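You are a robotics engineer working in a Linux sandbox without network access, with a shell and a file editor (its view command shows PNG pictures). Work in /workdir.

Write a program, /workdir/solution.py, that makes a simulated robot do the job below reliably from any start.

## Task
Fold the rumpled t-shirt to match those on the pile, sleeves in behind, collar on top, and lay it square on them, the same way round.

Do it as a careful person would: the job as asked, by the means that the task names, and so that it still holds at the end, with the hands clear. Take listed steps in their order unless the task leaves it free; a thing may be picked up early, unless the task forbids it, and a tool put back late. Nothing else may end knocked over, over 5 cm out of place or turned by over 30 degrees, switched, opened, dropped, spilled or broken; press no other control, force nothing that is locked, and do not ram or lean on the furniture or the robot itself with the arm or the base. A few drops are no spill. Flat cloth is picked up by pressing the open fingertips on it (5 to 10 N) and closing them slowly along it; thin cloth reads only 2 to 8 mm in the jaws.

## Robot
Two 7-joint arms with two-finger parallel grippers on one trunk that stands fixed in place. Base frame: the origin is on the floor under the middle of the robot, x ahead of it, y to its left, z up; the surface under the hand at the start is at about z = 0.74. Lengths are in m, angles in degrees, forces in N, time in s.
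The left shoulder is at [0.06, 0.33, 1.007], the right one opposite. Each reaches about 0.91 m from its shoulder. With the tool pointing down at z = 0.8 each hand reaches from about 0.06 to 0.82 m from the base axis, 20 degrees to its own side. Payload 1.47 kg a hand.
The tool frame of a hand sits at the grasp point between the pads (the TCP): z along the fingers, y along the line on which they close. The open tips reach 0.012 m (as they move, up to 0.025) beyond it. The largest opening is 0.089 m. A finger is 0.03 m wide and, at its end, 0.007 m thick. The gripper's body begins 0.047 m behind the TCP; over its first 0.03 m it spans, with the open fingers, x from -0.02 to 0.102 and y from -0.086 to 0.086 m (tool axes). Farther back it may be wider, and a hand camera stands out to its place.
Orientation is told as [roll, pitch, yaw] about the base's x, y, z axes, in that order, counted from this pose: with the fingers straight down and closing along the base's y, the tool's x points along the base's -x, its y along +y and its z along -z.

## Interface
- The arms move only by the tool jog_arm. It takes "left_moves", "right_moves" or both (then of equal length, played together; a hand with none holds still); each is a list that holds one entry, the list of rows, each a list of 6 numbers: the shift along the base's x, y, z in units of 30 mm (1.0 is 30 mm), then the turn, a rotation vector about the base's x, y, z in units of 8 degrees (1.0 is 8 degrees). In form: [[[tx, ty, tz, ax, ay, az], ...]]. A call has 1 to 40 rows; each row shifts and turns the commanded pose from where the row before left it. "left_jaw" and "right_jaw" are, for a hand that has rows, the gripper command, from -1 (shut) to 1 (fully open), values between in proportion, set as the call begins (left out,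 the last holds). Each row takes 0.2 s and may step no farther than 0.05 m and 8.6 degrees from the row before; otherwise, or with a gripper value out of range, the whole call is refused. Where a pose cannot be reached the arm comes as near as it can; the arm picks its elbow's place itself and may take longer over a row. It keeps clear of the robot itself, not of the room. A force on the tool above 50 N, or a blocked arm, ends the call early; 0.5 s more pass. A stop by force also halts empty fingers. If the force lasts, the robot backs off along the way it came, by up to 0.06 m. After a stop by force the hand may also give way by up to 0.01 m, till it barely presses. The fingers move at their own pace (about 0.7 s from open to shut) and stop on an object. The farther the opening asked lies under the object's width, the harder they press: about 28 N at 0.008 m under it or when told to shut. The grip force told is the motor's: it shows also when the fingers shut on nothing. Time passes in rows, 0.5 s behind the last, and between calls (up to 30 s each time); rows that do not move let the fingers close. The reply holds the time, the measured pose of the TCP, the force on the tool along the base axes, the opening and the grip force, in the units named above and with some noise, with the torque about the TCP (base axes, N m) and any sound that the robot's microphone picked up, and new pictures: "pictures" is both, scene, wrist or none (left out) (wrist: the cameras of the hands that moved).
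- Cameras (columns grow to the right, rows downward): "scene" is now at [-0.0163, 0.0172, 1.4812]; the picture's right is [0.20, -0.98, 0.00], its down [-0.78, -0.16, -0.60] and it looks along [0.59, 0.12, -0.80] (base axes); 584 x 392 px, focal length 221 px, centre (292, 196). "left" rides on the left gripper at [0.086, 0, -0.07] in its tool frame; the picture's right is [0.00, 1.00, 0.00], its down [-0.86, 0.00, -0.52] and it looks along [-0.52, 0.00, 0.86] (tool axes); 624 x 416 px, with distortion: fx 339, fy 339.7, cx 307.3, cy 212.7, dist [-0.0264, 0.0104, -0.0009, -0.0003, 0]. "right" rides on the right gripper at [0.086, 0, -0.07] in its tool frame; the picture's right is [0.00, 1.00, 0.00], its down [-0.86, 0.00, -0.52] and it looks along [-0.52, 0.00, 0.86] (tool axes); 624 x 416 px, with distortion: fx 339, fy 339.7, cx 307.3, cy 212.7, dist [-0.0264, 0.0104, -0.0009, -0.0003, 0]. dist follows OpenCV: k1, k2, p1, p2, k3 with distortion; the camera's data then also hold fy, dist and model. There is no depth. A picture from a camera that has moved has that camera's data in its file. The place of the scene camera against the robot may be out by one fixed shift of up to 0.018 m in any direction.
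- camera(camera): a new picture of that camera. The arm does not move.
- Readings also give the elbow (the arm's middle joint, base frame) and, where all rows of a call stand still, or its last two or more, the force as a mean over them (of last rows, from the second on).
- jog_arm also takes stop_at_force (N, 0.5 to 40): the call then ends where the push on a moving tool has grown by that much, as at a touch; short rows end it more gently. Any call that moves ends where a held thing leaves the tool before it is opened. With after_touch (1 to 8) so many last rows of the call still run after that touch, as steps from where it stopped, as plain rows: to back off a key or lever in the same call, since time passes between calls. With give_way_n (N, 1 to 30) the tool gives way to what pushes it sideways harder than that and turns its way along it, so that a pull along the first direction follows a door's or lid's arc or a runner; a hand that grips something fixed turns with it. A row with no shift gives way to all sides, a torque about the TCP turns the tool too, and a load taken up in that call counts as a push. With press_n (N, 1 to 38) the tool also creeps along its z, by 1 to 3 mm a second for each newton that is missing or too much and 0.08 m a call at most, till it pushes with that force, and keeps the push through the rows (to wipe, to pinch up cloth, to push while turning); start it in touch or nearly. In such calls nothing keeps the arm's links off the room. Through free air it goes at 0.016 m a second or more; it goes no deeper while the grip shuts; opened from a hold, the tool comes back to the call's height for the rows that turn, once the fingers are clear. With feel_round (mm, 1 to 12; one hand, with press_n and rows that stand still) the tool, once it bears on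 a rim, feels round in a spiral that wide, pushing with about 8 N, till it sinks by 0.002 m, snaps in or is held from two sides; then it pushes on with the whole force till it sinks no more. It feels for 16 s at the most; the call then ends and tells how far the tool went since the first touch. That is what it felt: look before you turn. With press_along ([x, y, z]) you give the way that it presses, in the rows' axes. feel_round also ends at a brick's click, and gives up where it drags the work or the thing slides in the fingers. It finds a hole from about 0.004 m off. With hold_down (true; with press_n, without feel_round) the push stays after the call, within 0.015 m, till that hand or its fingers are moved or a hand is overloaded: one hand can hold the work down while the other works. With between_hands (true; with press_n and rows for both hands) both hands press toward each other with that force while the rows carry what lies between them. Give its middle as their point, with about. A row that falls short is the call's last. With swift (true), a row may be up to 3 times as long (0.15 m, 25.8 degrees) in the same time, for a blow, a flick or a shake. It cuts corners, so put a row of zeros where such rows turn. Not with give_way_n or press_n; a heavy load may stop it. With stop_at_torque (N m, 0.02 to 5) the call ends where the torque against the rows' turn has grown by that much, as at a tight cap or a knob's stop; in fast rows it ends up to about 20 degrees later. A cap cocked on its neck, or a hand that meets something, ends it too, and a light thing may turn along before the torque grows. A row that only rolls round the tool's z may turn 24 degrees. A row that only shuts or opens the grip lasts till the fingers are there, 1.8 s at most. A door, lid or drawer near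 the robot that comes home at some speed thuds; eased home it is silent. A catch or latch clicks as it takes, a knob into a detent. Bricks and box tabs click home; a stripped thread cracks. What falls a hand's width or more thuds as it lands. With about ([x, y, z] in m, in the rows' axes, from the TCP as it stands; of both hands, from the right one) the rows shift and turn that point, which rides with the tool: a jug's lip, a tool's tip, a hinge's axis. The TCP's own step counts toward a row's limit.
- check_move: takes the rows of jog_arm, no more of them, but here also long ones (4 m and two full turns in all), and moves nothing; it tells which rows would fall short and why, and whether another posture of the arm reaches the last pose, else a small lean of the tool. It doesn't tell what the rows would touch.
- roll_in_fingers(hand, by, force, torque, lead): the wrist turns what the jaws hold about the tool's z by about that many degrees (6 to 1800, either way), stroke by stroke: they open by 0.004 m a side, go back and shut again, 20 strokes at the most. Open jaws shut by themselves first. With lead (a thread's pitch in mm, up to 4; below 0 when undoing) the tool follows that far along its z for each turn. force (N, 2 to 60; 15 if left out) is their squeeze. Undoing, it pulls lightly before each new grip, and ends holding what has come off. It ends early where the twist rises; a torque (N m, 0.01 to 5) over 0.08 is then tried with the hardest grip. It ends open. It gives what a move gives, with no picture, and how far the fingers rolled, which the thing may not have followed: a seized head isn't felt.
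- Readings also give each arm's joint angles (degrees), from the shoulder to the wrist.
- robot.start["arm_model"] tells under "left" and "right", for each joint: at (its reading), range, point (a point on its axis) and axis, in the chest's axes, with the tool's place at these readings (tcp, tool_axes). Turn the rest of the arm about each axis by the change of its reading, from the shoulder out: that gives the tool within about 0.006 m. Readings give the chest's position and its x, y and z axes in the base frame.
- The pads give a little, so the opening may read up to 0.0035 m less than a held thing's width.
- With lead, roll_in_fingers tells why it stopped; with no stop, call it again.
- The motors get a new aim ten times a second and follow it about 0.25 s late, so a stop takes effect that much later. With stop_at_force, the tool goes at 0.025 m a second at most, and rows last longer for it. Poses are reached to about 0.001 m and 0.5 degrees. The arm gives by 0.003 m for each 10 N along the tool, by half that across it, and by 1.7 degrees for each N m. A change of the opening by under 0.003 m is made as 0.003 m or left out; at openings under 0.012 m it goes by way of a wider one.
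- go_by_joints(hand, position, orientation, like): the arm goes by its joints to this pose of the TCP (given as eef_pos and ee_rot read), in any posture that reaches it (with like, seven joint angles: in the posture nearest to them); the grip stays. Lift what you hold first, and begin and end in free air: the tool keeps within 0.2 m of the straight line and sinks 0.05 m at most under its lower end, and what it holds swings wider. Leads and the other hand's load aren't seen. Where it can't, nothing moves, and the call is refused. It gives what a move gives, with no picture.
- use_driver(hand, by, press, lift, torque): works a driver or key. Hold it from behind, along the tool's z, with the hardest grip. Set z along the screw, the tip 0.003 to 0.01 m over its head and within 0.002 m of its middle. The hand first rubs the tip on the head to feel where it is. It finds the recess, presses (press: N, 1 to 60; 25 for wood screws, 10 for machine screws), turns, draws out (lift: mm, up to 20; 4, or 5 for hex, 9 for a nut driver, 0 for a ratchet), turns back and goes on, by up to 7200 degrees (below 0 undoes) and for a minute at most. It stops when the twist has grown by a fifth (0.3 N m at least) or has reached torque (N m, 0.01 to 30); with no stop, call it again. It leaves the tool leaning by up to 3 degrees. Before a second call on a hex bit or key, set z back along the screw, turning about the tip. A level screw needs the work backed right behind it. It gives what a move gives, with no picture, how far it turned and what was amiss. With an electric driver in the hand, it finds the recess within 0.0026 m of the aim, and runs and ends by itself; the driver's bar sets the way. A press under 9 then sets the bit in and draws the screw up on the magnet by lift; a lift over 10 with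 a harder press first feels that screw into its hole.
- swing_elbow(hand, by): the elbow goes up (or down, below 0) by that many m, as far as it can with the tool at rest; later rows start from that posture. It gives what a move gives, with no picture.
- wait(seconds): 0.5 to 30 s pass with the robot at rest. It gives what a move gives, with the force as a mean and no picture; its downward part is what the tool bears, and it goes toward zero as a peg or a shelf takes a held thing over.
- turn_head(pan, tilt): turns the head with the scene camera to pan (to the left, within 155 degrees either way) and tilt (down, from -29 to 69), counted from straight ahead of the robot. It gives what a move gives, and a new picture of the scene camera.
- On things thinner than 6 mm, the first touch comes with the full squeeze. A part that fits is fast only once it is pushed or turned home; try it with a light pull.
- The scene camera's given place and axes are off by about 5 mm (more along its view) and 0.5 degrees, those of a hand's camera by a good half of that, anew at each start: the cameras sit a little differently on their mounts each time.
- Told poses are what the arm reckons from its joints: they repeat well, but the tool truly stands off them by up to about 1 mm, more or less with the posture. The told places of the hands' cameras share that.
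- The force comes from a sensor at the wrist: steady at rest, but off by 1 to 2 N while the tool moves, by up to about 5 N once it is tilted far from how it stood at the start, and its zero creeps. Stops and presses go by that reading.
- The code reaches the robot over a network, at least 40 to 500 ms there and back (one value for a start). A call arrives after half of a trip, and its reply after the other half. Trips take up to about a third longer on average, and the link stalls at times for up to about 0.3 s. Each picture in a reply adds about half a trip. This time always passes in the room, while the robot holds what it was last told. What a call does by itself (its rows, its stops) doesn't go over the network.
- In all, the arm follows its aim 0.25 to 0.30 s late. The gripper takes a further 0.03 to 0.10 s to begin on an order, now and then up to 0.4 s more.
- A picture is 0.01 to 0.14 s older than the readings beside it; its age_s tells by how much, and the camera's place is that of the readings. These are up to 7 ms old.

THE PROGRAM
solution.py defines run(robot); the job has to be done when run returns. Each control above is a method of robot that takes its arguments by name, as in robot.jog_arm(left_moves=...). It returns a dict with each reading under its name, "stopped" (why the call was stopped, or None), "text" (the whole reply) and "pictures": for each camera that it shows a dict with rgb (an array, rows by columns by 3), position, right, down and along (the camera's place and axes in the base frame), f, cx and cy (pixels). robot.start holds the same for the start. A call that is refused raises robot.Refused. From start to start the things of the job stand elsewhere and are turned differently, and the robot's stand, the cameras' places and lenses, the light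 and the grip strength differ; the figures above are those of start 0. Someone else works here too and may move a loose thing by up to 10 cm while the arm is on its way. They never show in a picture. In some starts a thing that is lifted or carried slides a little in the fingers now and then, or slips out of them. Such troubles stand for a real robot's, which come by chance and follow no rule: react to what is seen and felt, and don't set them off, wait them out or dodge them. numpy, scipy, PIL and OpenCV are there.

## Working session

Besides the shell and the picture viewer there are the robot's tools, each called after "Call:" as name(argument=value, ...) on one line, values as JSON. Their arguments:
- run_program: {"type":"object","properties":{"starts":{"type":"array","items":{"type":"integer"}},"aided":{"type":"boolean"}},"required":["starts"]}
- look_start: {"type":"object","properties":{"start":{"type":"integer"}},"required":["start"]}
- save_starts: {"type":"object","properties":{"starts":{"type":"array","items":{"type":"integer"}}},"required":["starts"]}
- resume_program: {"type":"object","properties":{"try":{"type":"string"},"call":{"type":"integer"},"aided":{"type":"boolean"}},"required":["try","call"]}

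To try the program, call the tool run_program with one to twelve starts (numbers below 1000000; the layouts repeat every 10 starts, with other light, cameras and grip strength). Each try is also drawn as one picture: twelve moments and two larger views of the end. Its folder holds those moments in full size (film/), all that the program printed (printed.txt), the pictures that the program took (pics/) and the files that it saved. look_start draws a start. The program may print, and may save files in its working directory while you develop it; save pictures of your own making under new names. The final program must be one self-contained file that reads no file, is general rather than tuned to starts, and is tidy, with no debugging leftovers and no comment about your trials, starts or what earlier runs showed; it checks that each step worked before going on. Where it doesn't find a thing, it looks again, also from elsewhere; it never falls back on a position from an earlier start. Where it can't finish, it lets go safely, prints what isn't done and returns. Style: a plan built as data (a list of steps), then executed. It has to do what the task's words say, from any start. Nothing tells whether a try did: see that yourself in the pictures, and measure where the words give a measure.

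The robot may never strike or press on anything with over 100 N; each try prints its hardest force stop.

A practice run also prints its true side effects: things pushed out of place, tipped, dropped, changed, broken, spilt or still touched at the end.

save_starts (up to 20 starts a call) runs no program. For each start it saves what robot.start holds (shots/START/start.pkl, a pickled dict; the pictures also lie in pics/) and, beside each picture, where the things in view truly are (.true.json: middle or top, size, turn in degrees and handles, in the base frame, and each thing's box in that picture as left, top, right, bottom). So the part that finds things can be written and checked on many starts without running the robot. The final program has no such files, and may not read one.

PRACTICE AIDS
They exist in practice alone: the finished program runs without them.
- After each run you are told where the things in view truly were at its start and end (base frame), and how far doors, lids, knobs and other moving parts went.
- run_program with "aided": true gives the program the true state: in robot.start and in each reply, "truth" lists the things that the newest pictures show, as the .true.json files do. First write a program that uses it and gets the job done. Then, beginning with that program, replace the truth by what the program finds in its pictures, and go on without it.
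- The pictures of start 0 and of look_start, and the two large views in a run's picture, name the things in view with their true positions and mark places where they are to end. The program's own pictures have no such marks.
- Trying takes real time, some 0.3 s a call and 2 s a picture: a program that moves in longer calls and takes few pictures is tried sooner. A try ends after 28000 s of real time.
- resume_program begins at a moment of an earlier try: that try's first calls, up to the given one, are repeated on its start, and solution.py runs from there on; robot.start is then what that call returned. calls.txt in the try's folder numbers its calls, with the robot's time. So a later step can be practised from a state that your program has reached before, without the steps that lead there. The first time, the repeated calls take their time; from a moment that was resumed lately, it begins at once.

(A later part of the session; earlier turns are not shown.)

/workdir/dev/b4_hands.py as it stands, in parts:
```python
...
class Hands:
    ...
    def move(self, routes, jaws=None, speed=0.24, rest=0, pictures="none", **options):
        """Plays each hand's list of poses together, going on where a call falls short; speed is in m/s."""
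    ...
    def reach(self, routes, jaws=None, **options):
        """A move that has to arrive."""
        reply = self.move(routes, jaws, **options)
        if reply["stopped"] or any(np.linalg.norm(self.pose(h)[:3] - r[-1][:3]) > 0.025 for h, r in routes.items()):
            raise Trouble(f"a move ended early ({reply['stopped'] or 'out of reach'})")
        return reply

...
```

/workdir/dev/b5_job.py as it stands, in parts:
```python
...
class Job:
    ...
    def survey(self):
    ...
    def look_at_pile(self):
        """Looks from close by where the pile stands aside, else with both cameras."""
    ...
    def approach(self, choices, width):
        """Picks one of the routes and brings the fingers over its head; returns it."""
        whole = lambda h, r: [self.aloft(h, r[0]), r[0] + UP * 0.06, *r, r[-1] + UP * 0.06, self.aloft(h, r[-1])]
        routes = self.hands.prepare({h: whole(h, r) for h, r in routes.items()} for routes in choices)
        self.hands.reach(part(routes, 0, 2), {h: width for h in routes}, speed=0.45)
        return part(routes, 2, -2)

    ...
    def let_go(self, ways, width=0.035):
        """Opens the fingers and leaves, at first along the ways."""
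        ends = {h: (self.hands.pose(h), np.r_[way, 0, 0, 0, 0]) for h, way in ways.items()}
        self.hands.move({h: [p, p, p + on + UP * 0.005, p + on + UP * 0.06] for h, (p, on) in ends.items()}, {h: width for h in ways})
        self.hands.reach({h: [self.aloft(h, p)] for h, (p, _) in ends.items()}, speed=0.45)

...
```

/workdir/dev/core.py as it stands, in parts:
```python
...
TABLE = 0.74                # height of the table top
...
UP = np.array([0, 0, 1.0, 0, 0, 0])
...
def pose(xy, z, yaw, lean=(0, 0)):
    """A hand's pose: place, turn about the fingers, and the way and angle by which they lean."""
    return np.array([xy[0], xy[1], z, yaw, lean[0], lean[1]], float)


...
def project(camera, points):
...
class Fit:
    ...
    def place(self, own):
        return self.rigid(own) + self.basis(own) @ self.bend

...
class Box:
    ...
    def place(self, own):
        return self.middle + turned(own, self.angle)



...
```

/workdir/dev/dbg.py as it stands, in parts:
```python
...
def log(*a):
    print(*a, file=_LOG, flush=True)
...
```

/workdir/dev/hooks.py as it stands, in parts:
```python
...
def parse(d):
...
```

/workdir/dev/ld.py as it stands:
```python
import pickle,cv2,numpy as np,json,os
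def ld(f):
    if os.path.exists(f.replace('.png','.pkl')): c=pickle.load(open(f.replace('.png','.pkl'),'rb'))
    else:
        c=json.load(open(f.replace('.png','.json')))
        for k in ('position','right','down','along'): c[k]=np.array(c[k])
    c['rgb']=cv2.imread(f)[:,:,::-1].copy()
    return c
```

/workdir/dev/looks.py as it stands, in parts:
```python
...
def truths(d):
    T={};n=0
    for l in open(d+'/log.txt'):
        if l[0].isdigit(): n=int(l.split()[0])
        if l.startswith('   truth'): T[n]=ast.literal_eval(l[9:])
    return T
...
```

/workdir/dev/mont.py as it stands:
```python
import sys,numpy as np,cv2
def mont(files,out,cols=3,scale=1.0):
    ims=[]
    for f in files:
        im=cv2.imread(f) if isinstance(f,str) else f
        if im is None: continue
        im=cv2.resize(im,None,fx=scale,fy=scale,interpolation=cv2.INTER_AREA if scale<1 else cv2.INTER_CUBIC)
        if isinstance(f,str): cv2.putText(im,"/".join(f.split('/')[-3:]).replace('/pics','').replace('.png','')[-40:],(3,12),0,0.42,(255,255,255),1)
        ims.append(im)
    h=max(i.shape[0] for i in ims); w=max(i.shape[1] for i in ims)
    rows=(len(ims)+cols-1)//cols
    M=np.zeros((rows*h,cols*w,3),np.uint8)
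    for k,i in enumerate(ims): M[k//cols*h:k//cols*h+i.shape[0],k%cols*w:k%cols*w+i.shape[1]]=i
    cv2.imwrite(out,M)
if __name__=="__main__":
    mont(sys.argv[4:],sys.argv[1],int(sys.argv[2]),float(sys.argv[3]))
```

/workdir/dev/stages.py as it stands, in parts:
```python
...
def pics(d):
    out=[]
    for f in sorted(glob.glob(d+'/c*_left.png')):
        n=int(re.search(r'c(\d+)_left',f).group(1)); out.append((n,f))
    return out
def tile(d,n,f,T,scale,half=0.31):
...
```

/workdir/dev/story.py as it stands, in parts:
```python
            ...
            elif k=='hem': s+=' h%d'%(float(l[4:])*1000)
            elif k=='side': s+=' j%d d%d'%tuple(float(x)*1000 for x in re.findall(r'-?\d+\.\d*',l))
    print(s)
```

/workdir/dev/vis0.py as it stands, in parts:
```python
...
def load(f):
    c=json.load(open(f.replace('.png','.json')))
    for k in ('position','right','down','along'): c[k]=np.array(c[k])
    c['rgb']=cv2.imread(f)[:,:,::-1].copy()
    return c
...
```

View /tmp/m.png

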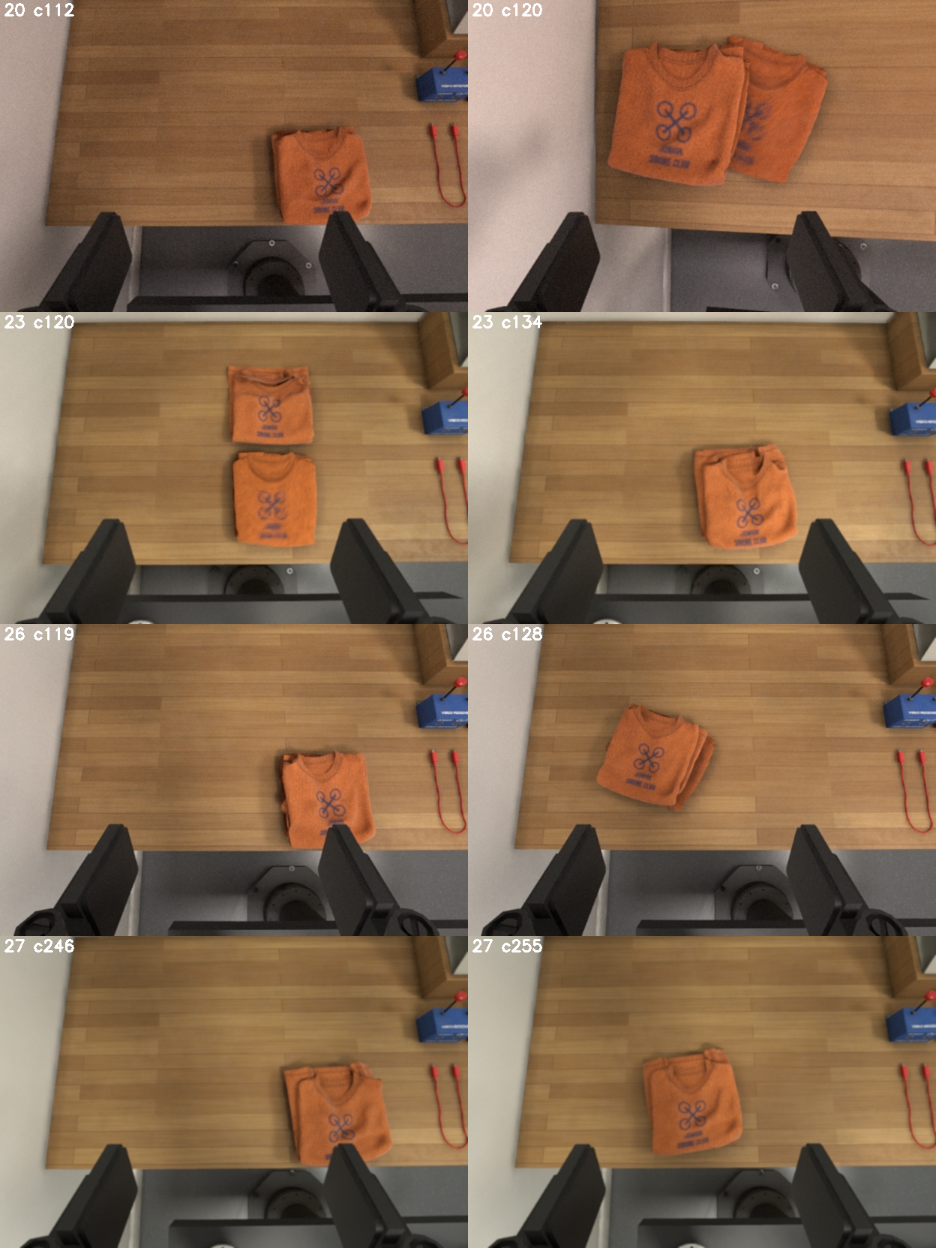

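```bash
cd /workdir/runs && for sc in 20:113:118 26:120:124 27:247:251 28:127:131 21:112:117 25:238:242; do IFS=: read s a b <<< "$sc"; echo == $s; awk -v a=$a -v b=$b '/^[0-9]/{n=$1} n>=a&&n<=b&&/^[0-9]/' 034_start$s/log.txt | grep jog_arm | sed -E 's/real [0-9.]+ //; s/\|r .*//; s/\(the readings.*one//; s/; the commanded.*one//; s/E\[.*\] J/J/' | cut -c1-250; done; grep -A3 -E "^123 " 034_start26/log.txt | cut -c1-400; python3 - <<'EOF'
import json,glob
for f in sorted(glob.glob('/workdir/shots/5/pics/*true.json'))[:1]:
    for t in json.load(open(f)):
        if 'folded' in t['name']: print(t)
EOF
```

```text
== 20
114 jog_arm t 254.7 stop None |l [0.4675, -0.1616, 0.8159] [0.4, -8.1, 89.9] F[-0.6, 0.0, 0.3] o0.0888 g0.2 J[44.4, 48.7, 11.8, 70.1, -14.3, 69.2, -31.3] 
115 jog_arm t 257.6 stop None |l [0.4705, -0.1616, 0.7576] [-0.2, -8.0, 90.1] F[-0.2, 0.1, 0.4] o0.0888 g0.1 J[44.7, 53.5, 10.9, 71.6, -15.7, 62.6, -30.2] 
116 jog_arm t 262.2 stop None |l [0.5567, 0.3826, 0.7653] [-0.5, -7.5, 88.7] F[-1.4, -7.1, 12.0] o0.0915 g0.0 J[-4.8, 23.9, 0.6, 122.7, -14.2, 33.0, -83.6] 
117 jog_arm t 263.8 stop None |l [0.5536, 0.3759, 0.8174] [-0.1, -8.0, 89.1] F[-0.3, 0.3, -0.2] o0.0888 g0.0 J[-4.2, 16.9, 1.5, 122.3, -13.0, 40.9, -83.9] 
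118 jog_arm t 265.0 stop None |l [0.5563, 0.3823, 1.0098] [0.2, 0.0, 88.4] F[-0.2, 0.4, -0.1] o0.0888 g0.0 J[-8.6, 4.4, 2.7, 104.6, -0.2, 71.2, -97.4] 
== 26
121 jog_arm t 299.8 stop None |l [0.4499, -0.0671, 0.8181] [1.7, -7.8, 78.6] F[-0.2, 0.0, 0.0] o0.0888 g0.1 J[32.1, 32.1, 18.1, 99.0, -17.5, 57.7, -42.9] 
122 jog_arm t 302.9 stop None |l [0.449, -0.0672, 0.7572] [1.7, -7.8, 78.6] F[-0.1, -0.3, -0.1] o0.0888 g0.0 J[33.1, 38.2, 16.5, 100.1, -20.1, 50.8, -40.7] 
123 jog_arm t 306.6 stop stopped in row 16 (left hand): the force on the tool passed its limit at 50 N  |l [0.5251, 0.3076, 0.7676] [-1.0, -8.0, 84.2] F[-2.1, 0.8, 2.9] o0.0884 g0.1 J[-2.1, 19.1, 6.7, 130.0, -19.8, 31.4, -74.7] 
124 jog_arm t 309.1 stop stopped in row 5 (left hand): the held thing left the tool |l [0.526, 0.3042, 0.8125] [-0.8, -8.0, 84.3] F[-0.3, -0.1, 0.0] o0.0353 g0.1 J[-2.8, 13.1, 8.5, 129.0, -16.1, 38.3, -77.5] 
== 27
248 jog_arm t 671.6 stop None |l [0.4408, -0.1066, 0.816] [-0.1, -8.1, 91.8] F[-1.0, -0.9, -0.5] o0.0889 g0.0 J[35.0, 36.9, 19.6, 91.8, -19.0, 60.9, -26.3] 
249 jog_arm t 674.7 stop None |l [0.4426, -0.1058, 0.7585] [-0.3, -8.0, 92.4] F[-0.3, -0.8, -0.3] o0.0889 g0.1 J[35.8, 42.5, 17.9, 92.8, -21.1, 54.5, -24.2] 
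250 jog_arm t 678.0 stop stopped in row 13 (left hand): the force on the tool passed its limit at 50 N  |l [0.476, 0.1887, 0.7639] [-0.3, -8.0, 90.4] F[0.6, -1.6, 1.0] o0.0893 g0.7 J[7.3, 17.9, 13.4, 132.2, -20.9, 34.7, -51.7] 
251 jog_arm t 680.2 stop None |l [0.476, 0.1879, 0.8228] [-0.1, -8.1, 90.4] F[-0.5, -0.6, -0.4] o0.035 g0.0 J[5.9, 9.7, 15.9, 131.1, -14.8, 43.5, -56.7] 
== 28
128 jog_arm t 325.4 stop None |l [0.4106, -0.095, 0.8185] [1.1, -7.9, 83.1] F[0.1, -0.2, 0.1] o0.0888 g0.1 J[33.8, 31.8, 21.5, 100.0, -18.8, 58.1, -32.8] 
129 jog_arm t 329.3 stop None |l [0.4088, -0.0972, 0.7555] [1.1, -8.0, 83.1] F[-0.1, 0.0, 0.3] o0.0888 g0.1 J[35.4, 38.5, 19.5, 100.7, -21.9, 51.2, -30.2] 
130 jog_arm t 332.8 stop stopped in row 15 (left hand): the force on the tool passed its limit at 50 N  |l [0.4704, 0.2513, 0.7667] [-0.5, -8.6, 86.2] F[-1.1, 0.8, 2.7] o0.0893 g0.1 J[2.5, 13.5, 10.5, 138.3, -21.8, 31.1, -62.3] 
131 jog_arm t 335.5 stop stopped in row 5 (left hand): the held thing left the tool |l [0.4716, 0.2498, 0.8112] [-0.7, -8.3, 85.9] F[-0.2, -0.4, -0.1] o0.0336 g0.0 J[1.3, 6.7, 12.5, 137.9, -16.1, 37.3, -67.4] 
== 21
113 jog_arm t 250.6 stop None |l [0.4929, -0.0893, 0.8183] [1.0, -7.9, 85.0] F[0.0, 0.2, -0.2] o0.0888 g0.1 J[34.6, 40.3, 15.1, 84.8, -16.8, 63.1, -39.6] 
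114 jog_arm t 254.4 stop None |l [0.4903, -0.0913, 0.7563] [0.6, -8.2, 84.6] F[0.0, -0.2, -0.1] o0.0888 g0.0 J[35.6, 45.8, 13.9, 86.3, -19.0, 56.2, -37.9] 
115 jog_arm t 259.4 stop None |l [0.604, 0.486, 0.7562] [0.5, -7.8, 88.5] F[-0.4, -0.7, 0.1] o0.0888 g0.5 J[-17.8, 34.6, 4.2, 106.6, -16.3, 38.3, -93.2] 
116 jog_arm t 261.1 stop None |l [0.6048, 0.4722, 0.8159] [0.3, -7.9, 88.4] F[-0.2, 0.0, -0.2] o0.0888 g0.0 J[-17.5, 27.4, 5.7, 106.8, -14.7, 45.1, -93.7] 
117 jog_arm t 263.1 stop None |l [0.6033, 0.4864, 1.0092] [0.0, 0.1, 88.7] F[-0.2, 0.1, -0.1] o0.0888 g0.0 J[-23.4, 17.8, 8.8, 87.5, -2.7, 74.9, -105.6] 
== 25
238 jog_arm t 589.5 stop None |l [0.4473, -0.1847, 0.8185] [-0.1, -7.9, 91.7] F[-0.1, 0.0, 0.5] o0.0889 g0.0 J[51.0, 49.4, 5.7, 67.8, -9.4, 69.9, -29.6] 
239 jog_arm t 593.4 stop None |l [0.4454, -0.1843, 0.7552] [-0.1, -7.9, 91.6] F[-0.1, 0.0, 0.5] o0.0889 g0.0 J[51.0, 54.3, 5.6, 69.8, -10.1, 63.0, -28.7] 
240 jog_arm t 597.3 stop None |l [0.4992, 0.244, 0.7571] [0.3, -8.0, 88.5] F[-0.3, -1.7, 1.5] o0.0889 g0.1 J[16.4, 19.1, -3.1, 131.5, -12.8, 32.0, -66.9] 
241 jog_arm t 599.0 stop None |l [0.4995, 0.2326, 0.8164] [0.1, -8.1, 88.4] F[-0.1, 0.0, -0.1] o0.0889 g0.1 J[17.0, 11.3, -1.7, 130.0, -11.5, 41.3, -67.4] 
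242 jog_arm t 601.0 stop None |l [0.5002, 0.2429, 1.009] [-0.2, -0.3, 88.4] F[0.1, -0.1, 0.3] o0.0889 g0.0 J[13.7, -5.5, -2.3, 116.2, -0.6, 69.2, -80.0] 
123 jog_arm t 306.6 real 32.4 stop stopped in row 16 (left hand): the force on the tool passed its limit at 50 N (the readings are from after the stop); the commanded pose is now the measured one |l [0.5251, 0.3076, 0.7676] [-1.0, -8.0, 84.2] F[-2.1, 0.8, 2.9] o0.0884 g0.1 E[0.2049, 0.329, 1.2671] J[-2.1, 19.1, 6.7, 130.0, -19.8, 31.4, -74.7] |r [0.3799, -0.0277, 1.2992] [-0.2, 42.0, 180.0] F[0.1,
   truth {'centre': [0.577, 0.435, 0.793], 'corners': [[0.457, 0.362, 0.795], [0.648, 0.288, 0.775], [0.719, 0.489, 0.794], [0.505, 0.559, 0.789]], 'top_z': 0.822, 'own_corners': [[0.699, 0.44, 0.791], [0.667, 0.353, 0.791], [0.63, 0.449, 0.794], [0.604, 0.544, 0.796]], 'lies_open': 0.28, 'neck': [0.688, 0.414, 0.79]}
TROUBLE a move ended early (stopped in row 16 (left hand): the force on the tool passed its limit at 50 N (the readings are from after the stop); the commanded pose is now the measured one)
124 jog_arm t 309.1 real 14.3 stop stopped in row 5 (left hand): the held thing left the tool; the commanded pose is now the measured one |l [0.526, 0.3042, 0.8125] [-0.8, -8.0, 84.3] F[-0.3, -0.1, 0.0] o0.0353 g0.1 E[0.177, 0.328, 1.281] J[-2.8, 13.1, 8.5, 129.0, -16.1, 38.3, -77.5] |r [0.3798, -0.028, 1.2992] [-0.2, 42.0, 179.9] F[0.0, -0.5, 0.1] o0.0888 g0.1 E[0.0219, -0.3629, 1.3] J[49.5, -19.Traceback (most recent call last):
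  File "<stdin>", line 4, in <module>
TypeError: string indices must be integers, not 'str'
```

```bash
cd /workdir/dev && cat > x_probe.py <<'EOF'

def run(robot):
    try:
        J = Job(robot); J.survey(); H = J.hands; pile = J.home
        for x, ys in ((-0.045, (-0.12, -0.113, -0.108, -0.103, -0.098, -0.09, -0.07, 0.0)), (0.05, (-0.123, -0.116, -0.111, -0.106, -0.1, -0.09, -0.07, 0.0))):
            ps = [pose(pile.place([x, y]), 0.82, 180) for y in ys]
            r = J.approach([{"left": ps}], 0)["left"]
            for y, p in zip(ys, r):
                H.reach({"left": [p]})
                H.move({"left": [p - UP * 0.058]}, stop_at_force=1.5)
                q = H.pose("left"); log("probe", x, y, q[:3].round(4), "tip height %.1f" % ((q[2] - 0.025 - TABLE) * 1000), H.now["left_wrist_force"])
                H.reach({"left": [p]})
            J.let_go({"left": (0, 0)}, 0)
        J.look_at_pile()
    except Exception:
        import traceback
        log("ERR", traceback.format_exc())
EOF
cat core.py b4_hands.py dbg.py b5_job.py x_probe.py > ../solution.py
```

```text
(no output)
```

Call:
run_program(starts=[5], aided=true)

```text
start 5: the program ran to its end; ended at 118 s after 67 calls; force stops 0; side effects: none; picture: runs/035_start5/film.png
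truly, at the start (base frame, m): rumpled orange t-shirt middle [0.476, -0.044, 0.766], its own corners (two of the hem, then the upper outer ends) [[0.417, -0.043, 0.746], [0.459, -0.011, 0.742], [0.472, -0.079, 0.741], [0.534, 0.09, 0.747]], the middle of its top edge [0.528, -0.025, 0.742], 20% lying open; folded orange t-shirt middle [0.504, 0.357, 0.771], turned -89.0 degrees
truly, at the end (base frame, m): rumpled orange t-shirt middle [0.476, -0.044, 0.766], its own corners (two of the hem, then the upper outer ends) [[0.417, -0.043, 0.746], [0.459, -0.011, 0.742], [0.472, -0.079, 0.741], [0.534, 0.09, 0.747]], the middle of its top edge [0.528, -0.025, 0.742], 20% lying open; folded orange t-shirt middle [0.504, 0.358, 0.771], turned -89.0 degrees; folded orange t-shirt middle [0.513, 0.362, 0.75], turned -91.0 degrees
```

```bash
cd /workdir/runs && grep -E "^(probe|pile |ERR|   piletruth)|Error|Trouble" 035_start5/log.txt | cut -c1-220
```

```text
   piletruth {'centre': [0.504, 0.357, 0.771], 'size': [0.215, 0.244, 0.021], 'yaw': -89.0, 'tilt': 0, 'foot_top_z': [0.761, 0.781]}
   piletruth {'centre': [0.513, 0.362, 0.75], 'size': [0.215, 0.244, 0.021], 'yaw': -91.0, 'tilt': 0, 'foot_top_z': [0.738, 0.762]}
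pile [0.501 0.359] [0.229 0.206] angle 0.9 flare 3.0 jut 0.004 print 0.0040 [-0.042  0.008] creases 15
probe -0.045 -0.12 [0.4577 0.2383 0.7643] tip height -0.7 [-0.2, -0.1, 0.0]
probe -0.045 -0.113 [0.4575 0.2453 0.792 ] tip height 27.0 [-0.2, 0.0, -0.2]
probe -0.045 -0.108 [0.458  0.2499 0.7975] tip height 32.5 [-0.7, 0.1, 0.7]
probe -0.045 -0.103 [0.4574 0.255  0.8029] tip height 37.9 [-0.2, -0.1, -0.1]
probe -0.045 -0.098 [0.4582 0.2597 0.8053] tip height 40.3 [-0.4, -0.1, 0.1]
probe -0.045 -0.09 [0.4572 0.2684 0.8054] tip height 40.4 [-0.7, 0.0, 0.6]
probe -0.045 -0.07 [0.4567 0.288  0.8035] tip height 38.5 [-1.2, 0.3, 1.4]
probe -0.045 0.0 [0.4556 0.3585 0.8051] tip height 40.1 [-0.4, -0.2, 0.3]
probe 0.05 -0.123 [0.5529 0.2364 0.7644] tip height -0.6 [0.0, 0.1, 0.4]
probe 0.05 -0.116 [0.5529 0.2435 0.7934] tip height 28.4 [-0.3, -0.3, 0.3]
probe 0.05 -0.111 [0.5526 0.2492 0.7983] tip height 33.3 [-0.2, -0.2, 0.2]
probe 0.05 -0.106 [0.5528 0.2542 0.8046] tip height 39.6 [-0.7, -0.3, 0.3]
probe 0.05 -0.1 [0.553  0.2596 0.805 ] tip height 40.0 [-0.2, -0.1, 0.3]
probe 0.05 -0.09 [0.5523 0.2705 0.805 ] tip height 40.0 [-0.5, -0.1, 0.3]
probe 0.05 -0.07 [0.5523 0.29   0.8051] tip height 40.1 [-0.5, -0.3, 0.6]
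probe 0.05 0.0 [0.5508 0.3598 0.8049] tip height 39.9 [-0.4, -0.2, 0.7]
   piletruth {'centre': [0.504, 0.358, 0.771], 'size': [0.215, 0.244, 0.021], 'yaw': -89.0, 'tilt': 0, 'foot_top_z': [0.761, 0.781]}
   piletruth {'centre': [0.513, 0.362, 0.75], 'size': [0.215, 0.244, 0.021], 'yaw': -91.0, 'tilt': 0, 'foot_top_z': [0.738, 0.762]}
pile [0.5   0.359] [0.231 0.206] angle 1.4 flare 2.9 jut 0.003 print 0.0040 [-0.042  0.009] creases 16
```

```bash
cd /workdir/dev && cat > packs.py <<'EOF'
"""packs.py px cols STEPNAME RUNS: top view of the look that follows the last such step"""
import sys,re,glob
from core import *
from ld import ld
from mont import mont
px,cols,name=int(sys.argv[1]),int(sys.argv[2]),sys.argv[3]; ims=[]
for d in sys.argv[4:]:
    n=0; hit=None; armed=False; last=None
    for l in open(d+'/log.txt',errors='replace'):
        if l[:1].isdigit(): n=int(l.split()[0])
        elif l.startswith('STEP'): armed=name in l and (hit is None or 'slide' not in name)
        elif armed and l.startswith(('packet','pile ')):
            v=[float(x) for x in re.findall(r'-?\d+\.\d*',l)]; hit=(n,v[:2],l.startswith('pile')); armed=False
    if not hit: continue
    n,c,pile=hit
    cam=ld(d+'/c%03d_left.png'%n); z=0.795 if pile else 0.755
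    g=np.linspace(0.16,-0.16,px); P=np.dstack([c[0]+g[:,None]+0*g,c[1]+g[None]+0*g[:,None],np.full((px,px),z)])
    u,v=project(cam,P); im=cv2.remap(cam['rgb'][:,:,::-1].copy(),u,v,cv2.INTER_CUBIC)
    im=np.clip(im*(200/np.percentile(im[...,2],90)),0,255).astype(np.uint8)
    cv2.putText(im,d.split('start')[-1]+' c%d'%n,(3,14),0,0.5,(255,255,255),1); ims.append(im)
mont(ims,'/tmp/m.png',cols)
EOF
python3 packs.py 300 4 "pile back" ../runs/034_start2?; for s in 0 1 2 3 4 5 6 7 8 9; do grep -E "^packet" ../runs/034_start2$s/log.txt | tail -1; done;  for s in 0 1 2 3 4 5 6 7 8 9; do grep -E "^pile " ../runs/034_start2$s/log.txt | tail -1; done
```

```text
packet [ 0.743 -0.004] [0.236 0.22 ] angle 2.4 flare -0.3 jut 0.015 print 0.0043 [-0.024 -0.007] creases 15
packet [0.796 0.06 ] [0.241 0.224] angle -1.1 flare 1.4 jut 0.007 print 0.0047 [-0.013  0.005] creases 18
packet [ 0.693 -0.008] [0.225 0.21 ] angle 2.3 flare 1.2 jut 0.008 print 0.0041 [-0.027  0.006] creases 12
packet [ 0.674 -0.   ] [0.225 0.229] angle -1.2 flare 0.3 jut 0.006 print 0.0040 [-0.041  0.009] creases 30
packet [0.745 0.007] [0.207 0.22 ] angle 2.4 flare -0.1 jut 0.003 print 0.0033 [-0.015 -0.025] creases 22
packet [ 0.693 -0.03 ] [0.22  0.229] angle 4.0 flare 0.4 jut 0.008 print 0.0049 [-0.039 -0.011] creases 16
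packet [0.758 0.08 ] [0.239 0.216] angle 0.7 flare 0.4 jut 0.010 print 0.0042 [-0.019 -0.   ] creases 12
packet [0.686 0.057] [0.232 0.223] angle 2.9 flare -0.2 jut 0.007 print 0.0042 [-0.034  0.007] creases 21
packet [0.694 0.068] [0.235 0.208] angle 3.4 flare 1.7 jut 0.009 print 0.0029 [-0.022 -0.001] creases 21
packet [ 0.693 -0.032] [0.224 0.229] angle 2.8 flare 0.7 jut 0.005 print 0.0039 [-0.026  0.004] creases 35
pile [0.551 0.48 ] [0.252 0.329] angle -29.3 flare 5.5 jut 0.017 print 0.0061 [-0.037  0.012] creases 33
pile [0.603 0.605] [0.243 0.229] angle 1.5 flare 1.7 jut 0.011 print 0.0045 [-0.031  0.004] creases 24
pile [0.467 0.508] [0.238 0.213] angle 0.8 flare 2.1 jut 0.004 print 0.0042 [-0.046  0.005] creases 29
pile [0.329 0.355] [0.226 0.233] angle -34.1 flare -0.9 jut 0.003 print 0.0041 [-0.016 -0.044] creases 27
pile [0.552 0.51 ] [0.243 0.227] angle -3.0 flare 1.1 jut 0.009 print 0.0042 [-0.045 -0.028] creases 28
pile [0.488 0.376] [0.248 0.234] angle 3.1 flare 0.4 jut 0.005 print 0.0043 [-0.06  -0.011] creases 41
pile [0.554 0.639] [0.236 0.246] angle 0.2 flare 4.9 jut 0.008 print 0.0041 [-0.031  0.007] creases 26
pile [0.497 0.621] [0.243 0.225] angle 2.3 flare 1.1 jut 0.007 print 0.0043 [-0.055  0.013] creases 37
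pile [0.505 0.616] [0.237 0.235] angle 2.2 flare 3.1 jut 0.013 print 0.0041 [-0.034  0.002] creases 24
pile [0.291 0.362] [0.25  0.214] angle 34.6 flare -1.0 jut 0.008 print 0.0039 [-0.051  0.013] creases 27
```

View /tmp/m.png

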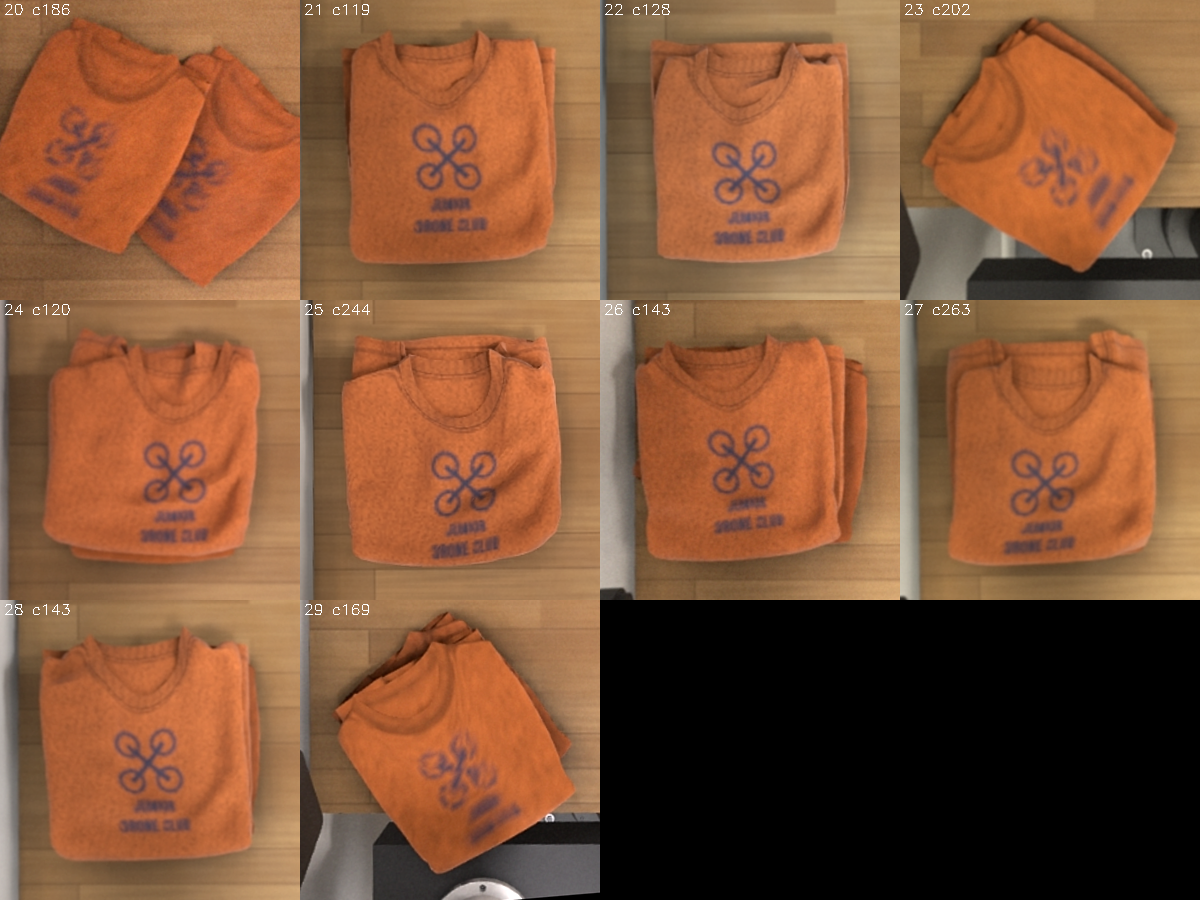

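```bash
cd /workdir/dev && python3 - <<'EOF'
from stages import *
ims=[]
for s,ns in ((24,(36,53,65,77,89)),(25,(39,56,72,87,102)),(27,(40,57,75,105,122)),(27,(135,150,165,182,194)),(23,(39,56,73,98,110))):
    d=f'../runs/034_start{s}'; T=truths(d); P=dict(pics(d))
    for n in ns: ims.append(tile(d,n,P[n],T,250))
mont(ims,'/tmp/m.png',5)
EOF
grep -E "^(collar|STEP fold the coll)" ../runs/034_start2?/log.txt | grep collar\ \\[ | cut -c17-
```

```text
t20/log.txt:collar [-0.10256274  0.10606159] [-0.1069705   0.10894875] -0.25170156405544997 0.24059715795400705
t21/log.txt:collar [-0.09700201  0.09698883] [-0.10899525  0.10910185] -0.2579106306147529 0.24416112145814794
t22/log.txt:collar [-0.09427633  0.09006504] [-0.10181166  0.10445796] -0.25047234278702063 0.23408459345688065
t23/log.txt:collar [-0.09857659  0.10380749] [-0.10879357  0.10946187] -0.24551572554861797 0.23706925051840488
t24/log.txt:collar [-0.10212829  0.10591866] [-0.10078014  0.10325124] -0.2414004162117622 0.23159117838844331
t25/log.txt:collar [-0.10530814  0.10870417] [-0.10122134  0.10271732] -0.24290349018836796 0.2372481460642368
t26/log.txt:collar [-0.10033145  0.09991356] [-0.10206247  0.10347387] -0.24939734535504735 0.2417720516510939
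t27/log.txt:collar [-0.09942038  0.10240857] [-0.10908942  0.10841604] -0.24996145065216227 0.23832411329037254
t28/log.txt:collar [-0.09795635  0.09618574] [-0.10381631  0.10478501] -0.25067257313758606 0.239457735514763
t29/log.txt:collar [-0.10654741  0.10317167] [-0.11470764  0.11468611] -0.24830244560356102 0.23880202295195488
```

View /tmp/m.png

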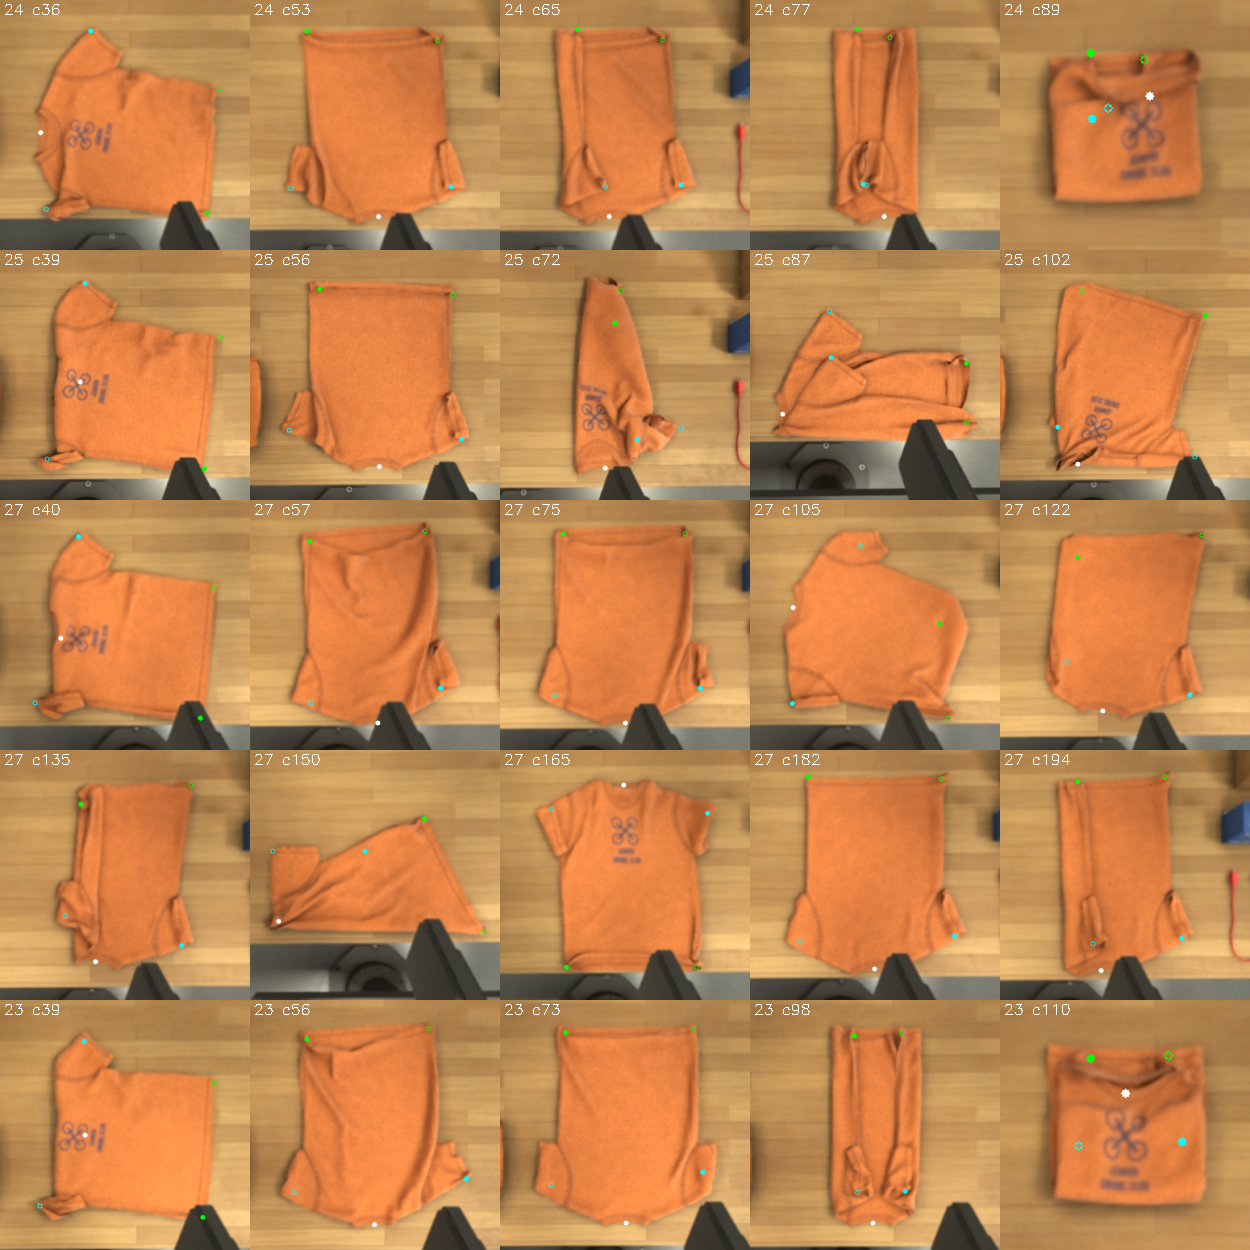

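```bash
cd /workdir/dev && awk '/^[0-9]/{n=$1} n>=56&&n<=69' ../runs/034_start25/log.txt | grep -v truth | sed -E 's/real [0-9.]+ //; s/ F\[[^]]*\]//g; s/E\[[^]]*\] J\[[^]]*\]//g; s/ g[0-9.]+//g' | cut -c1-330
```

```text
56 jog_arm t 149.4 stop None |l [0.3403, 0.088, 1.3003] [-0.2, 42.1, 179.8] o0.0885  |r [0.3401, -0.2523, 1.3] [0.2, 41.8, 179.9] o0.0889 
area 0.1628 print 0.0
fit [ 0.806 -0.029] 178.7 miss 0.0038 warp 0.0151 overlap 0.903
hem 0.352
flat bare 0.021 creases 15 tips [0.383 0.223] [ 0.371 -0.237]
fit [ 0.817 -0.005] 172.5 miss 0.0073 warp 0.0309 overlap 0.790
side jut 0.062 dent -0.006
fit [ 0.806 -0.029] 178.7 miss 0.0038 warp 0.0151 overlap 0.903
hem 0.352
flat bare 0.021 creases 15 tips [0.383 0.223] [ 0.371 -0.237]
STEP fold the left side in
risk 0.0 {'left': (180, [18.0, 33.0, 0.0, 64.0, 0.0, 83.0, 16.0]), 'right': (180, [47.0, -17.0, -30.0, 125.0, -9.0, 70.0, -18.0])}
57 go_by_joints t 152.6 stop None |l [0.6602, 0.1383, 1.0093] [-0.1, 0.0, 178.9] o0.0885  |r [0.3401, -0.2523, 1.3] [0.2, 41.8, 179.9] o0.0889 
58 go_by_joints t 154.4 stop None |l [0.6606, 0.1384, 1.0102] [-0.1, 0.1, 178.9] o0.0885  |r [0.4499, -0.2416, 1.0099] [0.0, 0.0, -141.0] o0.0889 
59 jog_arm t 157.3 stop None |l [0.7818, 0.1384, 0.8252] [-0.1, 14.7, 178.5] o0.0304  |r [0.4511, 0.205, 0.8272] [-0.1, 24.8, -141.5] o0.0296 
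60 jog_arm t 159.2 stop None |l [0.7824, 0.1386, 0.7749] [0.0, 15.0, 178.6] o0.0304  |r [0.4487, 0.2077, 0.7723] [0.0, 25.2, -141.5] o0.0296 
61 jog_arm t 160.5 stop None |l [0.7837, 0.1379, 0.7699] [0.1, 15.2, 178.6] o0.0304  |r [0.4485, 0.2083, 0.7705] [0.0, 25.4, -141.5] o0.0296 
62 jog_arm t 162.4 stop None |l [0.7835, 0.136, 0.7693] [0.4, 15.5, 178.5] o0.002  |r [0.4516, 0.2075, 0.7702] [0.1, 25.7, -141.6] o0.002 
63 jog_arm t 165.4 stop None |l [0.7767, 0.0404, 0.7756] [7.8, 19.4, -179.5] o0.0016  |r [0.4428, -0.0165, 0.7755] [-0.5, 24.5, -141.2] o0.0016 
64 jog_arm t 167.5 stop None |l [0.7763, 0.0251, 0.8344] [7.7, 19.4, -179.6] o0.0398  |r [0.442, -0.0318, 0.8353] [-0.6, 24.4, -141.2] o0.0398 
65 jog_arm t 169.1 stop None |l [0.6602, 0.0777, 1.0108] [1.2, 3.0, 179.2] o0.0398  |r [0.4434, -0.242, 1.0105] [0.2, 0.5, -140.8] o0.0398 
66 go_by_joints t 171.4 stop None |l [0.3402, 0.0884, 1.2996] [-0.3, 42.0, 179.6] o0.0398  |r [0.4434, -0.2419, 1.0105] [0.2, 0.3, -140.7] o0.0398 
67 go_by_joints t 175.5 stop None |l [0.3402, 0.088, 1.3007] [-0.3, 41.8, 179.6] o0.0398  |r [0.3394, -0.2516, 1.3004] [0.2, 42.1, -179.8] o0.0398 
68 go_by_joints t 176.4 stop None |l [0.3402, 0.088, 1.3007] [-0.3, 41.8, 179.6] o0.0398  |r [0.3396, -0.2515, 1.3004] [0.2, 42.0, -179.8] o0.0398 
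69 jog_arm t 177.7 stop None |l [0.3402, 0.088, 1.3007] [-0.3, 41.8, 179.6] o0.0889  |r [0.3396, -0.2516, 1.3004] [0.2, 42.0, -179.8] o0.0889 
area 0.0745 print 0.004
fit [ 0.796 -0.118] -174.9 miss 0.0069 warp 0.0605 overlap 0.515
side jut -0.033 dent 0.084
fit [ 0.773 -0.094] -159.1 miss 0.0068 warp 0.0933 overlap 0.403
hem 0.1
AFRESH fold the left side in
```

```bash
cd /workdir/dev && awk '/^[0-9]/{n=$1; if(n>=62&&n<=68) print $1,$2,$5,$6} n>=62&&n<=68&&/^   truth/' ../runs/034_start25/log.txt | sed -E "s/'corners.*'top_z'/top/" | cut -c1-250; cat hooks.py | head -30
```

```text
62 jog_arm real 11.6
   truth {'centre': [0.564, -0.031, 0.744], top: 0.771, 'own_corners': [[0.784, 0.137, 0.743], [0.77, -0.201, 0.748], [0.413, -0.227, 0.755], [0.432, 0.209, 0.75]], 'lies_open': 0.9, 'neck': [0.345, -0.023, 0.742]}
63 jog_arm real 30.5
   truth {'centre': [0.564, -0.053, 0.746], top: 0.777, 'own_corners': [[0.781, 0.039, 0.743], [0.801, -0.188, 0.759], [0.413, -0.227, 0.755], [0.426, -0.02, 0.763]], 'lies_open': 0.76, 'neck': [0.345, -0.023, 0.742]}
64 jog_arm real 13.0
   truth {'centre': [0.564, -0.052, 0.749], top: 0.822, 'own_corners': [[0.783, 0.039, 0.747], [0.802, -0.182, 0.759], [0.415, -0.227, 0.755], [0.415, -0.016, 0.822]], 'lies_open': 0.76, 'neck': [0.345, -0.023, 0.742]}
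65 jog_arm real 14.0
   truth {'centre': [0.546, -0.185, 0.753], top: 0.799, 'own_corners': [[0.707, -0.174, 0.763], [0.787, -0.189, 0.758], [0.417, -0.23, 0.752], [0.44, -0.314, 0.79]], 'lies_open': 0.42, 'neck': [0.348, -0.151, 0.742]}
66 go_by_joints real 8.8
   truth {'centre': [0.546, -0.187, 0.752], top: 0.795, 'own_corners': [[0.708, -0.174, 0.762], [0.787, -0.189, 0.758], [0.417, -0.23, 0.752], [0.445, -0.338, 0.75]], 'lies_open': 0.43, 'neck': [0.348, -0.151, 0.742]}
67 go_by_joints real 2.8
   truth {'centre': [0.546, -0.187, 0.752], top: 0.795, 'own_corners': [[0.708, -0.174, 0.762], [0.787, -0.189, 0.758], [0.417, -0.23, 0.752], [0.445, -0.338, 0.75]], 'lies_open': 0.43, 'neck': [0.348, -0.151, 0.742]}
68 go_by_joints real 0.5
   truth {'centre': [0.546, -0.187, 0.752], top: 0.795, 'own_corners': [[0.708, -0.174, 0.762], [0.787, -0.189, 0.758], [0.417, -0.23, 0.752], [0.445, -0.338, 0.75]], 'lies_open': 0.43, 'neck': [0.348, -0.151, 0.742]}
import sys,re,ast,numpy as np
def parse(d):
    rows=[]; tag=''
    for l in open(d+'/log.txt',errors='replace'):
        if l[:1].isdigit():
            H=[]
            for x in l.split('|')[1:]:
                v=[ast.literal_eval(s) for s in re.findall(r'\[[^\]]*\]',x)]
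                H.append(dict(p=np.array(v[0]),r=v[1],F=v[2],o=float(re.search(r' o([\d.]+)',x).group(1)),g=float(re.search(r' g(-?[\d.]+)',x).group(1))))
            rows.append(dict(n=int(l.split()[0]),t=float(l.split()[3]),H=H,T=None,tag=tag))
        elif l.startswith('   truth') and rows: rows[-1]['T']=ast.literal_eval(l[9:])
        elif l.startswith(('LAY','fold_side','collar','tow')): tag=l.split()[0]+(l.split()[1] if l.startswith('LAY') else '')
        elif l.startswith('area'): tag=''
    return rows
if __name__=='__main__':
  for d in sys.argv[2:]:
    R=parse(d); s=''
    for i in range(1,len(R)):
        a,b=R[i-1],R[i]
        if not b['T'] or not re.match(sys.argv[1],b['tag'] or 'open'): continue
        for k in (0,1):
            if 0.0008<a['H'][k]['o']<0.02 and b['H'][k]['o']>0.02:
                C=np.array(a['T']['own_corners']); j=np.argmin(np.linalg.norm(C-a['H'][k]['p'],axis=1)); z=b['T']['own_corners'][j][2]-0.74
                s+=' %s%s %.1f d%s z%.0f%s |'%(b['tag'][:4],'lr'[k],a['H'][k]['o']*1000,str(((C[j]-a['H'][k]['p'])*1000).round().astype(int).tolist()).replace(' ',''),z*1000,' HOOK' if z>0.04 else '')
    print(d.split('/')[-1][:3],d.split('start')[-1],s)
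```

```bash
cd /workdir/dev && cat > hook2.py <<'EOF'
import sys,re,ast,numpy as np,collections
from hooks import parse
C=collections.defaultdict(list)
for d in sys.argv[1:]:
    R=parse(d); steps={}; n=0; cur=''
    for l in open(d+'/log.txt',errors='replace'):
        if l[:1].isdigit(): n=int(l.split()[0]); steps[n]=cur
        elif l.startswith('STEP'): cur=l[5:].strip()[:16]
    for i in range(1,len(R)-1):
        a,b,c=R[i-1],R[i],R[i+1]
        if not(a['T'] and b['T'] and c['T']): continue
        if any(0.0008<a['H'][k]['o']<0.02 and b['H'][k]['o']>0.02 for k in (0,1)):
            moved=np.linalg.norm(np.array(c['T']['own_corners'])-np.array(a['T']['own_corners']),axis=1).max()
            C[steps[b['n']]].append((d.split('/')[-1].replace('_start',':'),b['n'],round(b['T']['top_z']-0.74,3),round(c['T']['top_z']-0.74,3),round(moved,3)))
for k,v in C.items():
    print(k,len(v),'top after lift pct50/90',np.percentile([x[2] for x in v],[50,90]),[x for x in v if x[4]>0.05])
EOF
python3 hook2.py ../runs/011_* ../runs/024_* ../runs/034_* | cut -c1-900
```

```text
 53 top after lift pct50/90 [0.034  0.0838] [('011:1', 33, 0.033, 0.033, np.float64(0.052)), ('011:10', 33, 0.032, 0.032, np.float64(0.114)), ('011:10', 47, 0.086, 0.034, np.float64(0.059)), ('011:2', 48, 0.087, 0.031, np.float64(0.074)), ('011:3', 56, 0.09, 0.047, np.float64(0.138)), ('011:5', 38, 0.029, 0.029, np.float64(0.111)), ('011:6', 41, 0.087, 0.046, np.float64(0.181)), ('011:7', 50, 0.087, 0.046, np.float64(0.085))]
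spread the shirt 77 top after lift pct50/90 [0.031  0.0414] [('024:10', 112, 0.035, 0.035, np.float64(0.059)), ('024:10', 173, 0.024, 0.024, np.float64(0.068)), ('024:4', 136, 0.025, 0.025, np.float64(0.053)), ('024:4', 178, 0.028, 0.027, np.float64(0.051)), ('024:5', 34, 0.03, 0.03, np.float64(0.102)), ('024:8', 199, 0.025, 0.025, np.float64(0.069)), ('034:20', 32, 0.03, 0.03, np.float64(0.108)), ('034:21', 32, 0.045, 0.044, np.float64(0.059)), ('034:22', 34, 0.089, 0.036, np.float64(0.125)), ('034:25', 136, 0.026, 0.026, np.float64(0.052))]
lay it face down 49 top after lift pct50/90 [0.028 0.037] [('024:5', 49, 0.028, 0.028, np.float64(0.055))]
turn out cuffs t 16 top after lift pct50/90 [0.0355 0.045 ] []
fold the left si 19 top after lift pct50/90 [0.034  0.0446] [('034:25', 64, 0.082, 0.059, np.float64(0.296))]
fold the right s 16 top after lift pct50/90 [0.035 0.04 ] []
fold the collar  16 top after lift pct50/90 [0.047 0.056] []
lay it on the pi 6 top after lift pct50/90 [0.0825 0.0875] []
draw out the sle 8 top after lift pct50/90 [0.028  0.0336] [('024:1', 43, 0.033, 0.033, np.float64(0.113)), ('024:10', 43, 0.026, 0.026, np.float64(0.083)), ('024:11', 43, 0.018, 0.018, np.float64(0.123))]
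draw it onto the 10 top after lift pct50/90 [0.08   0.0844] []
take the shirt o 7 top after lift pct50/90 [0.081  0.0958] []
```

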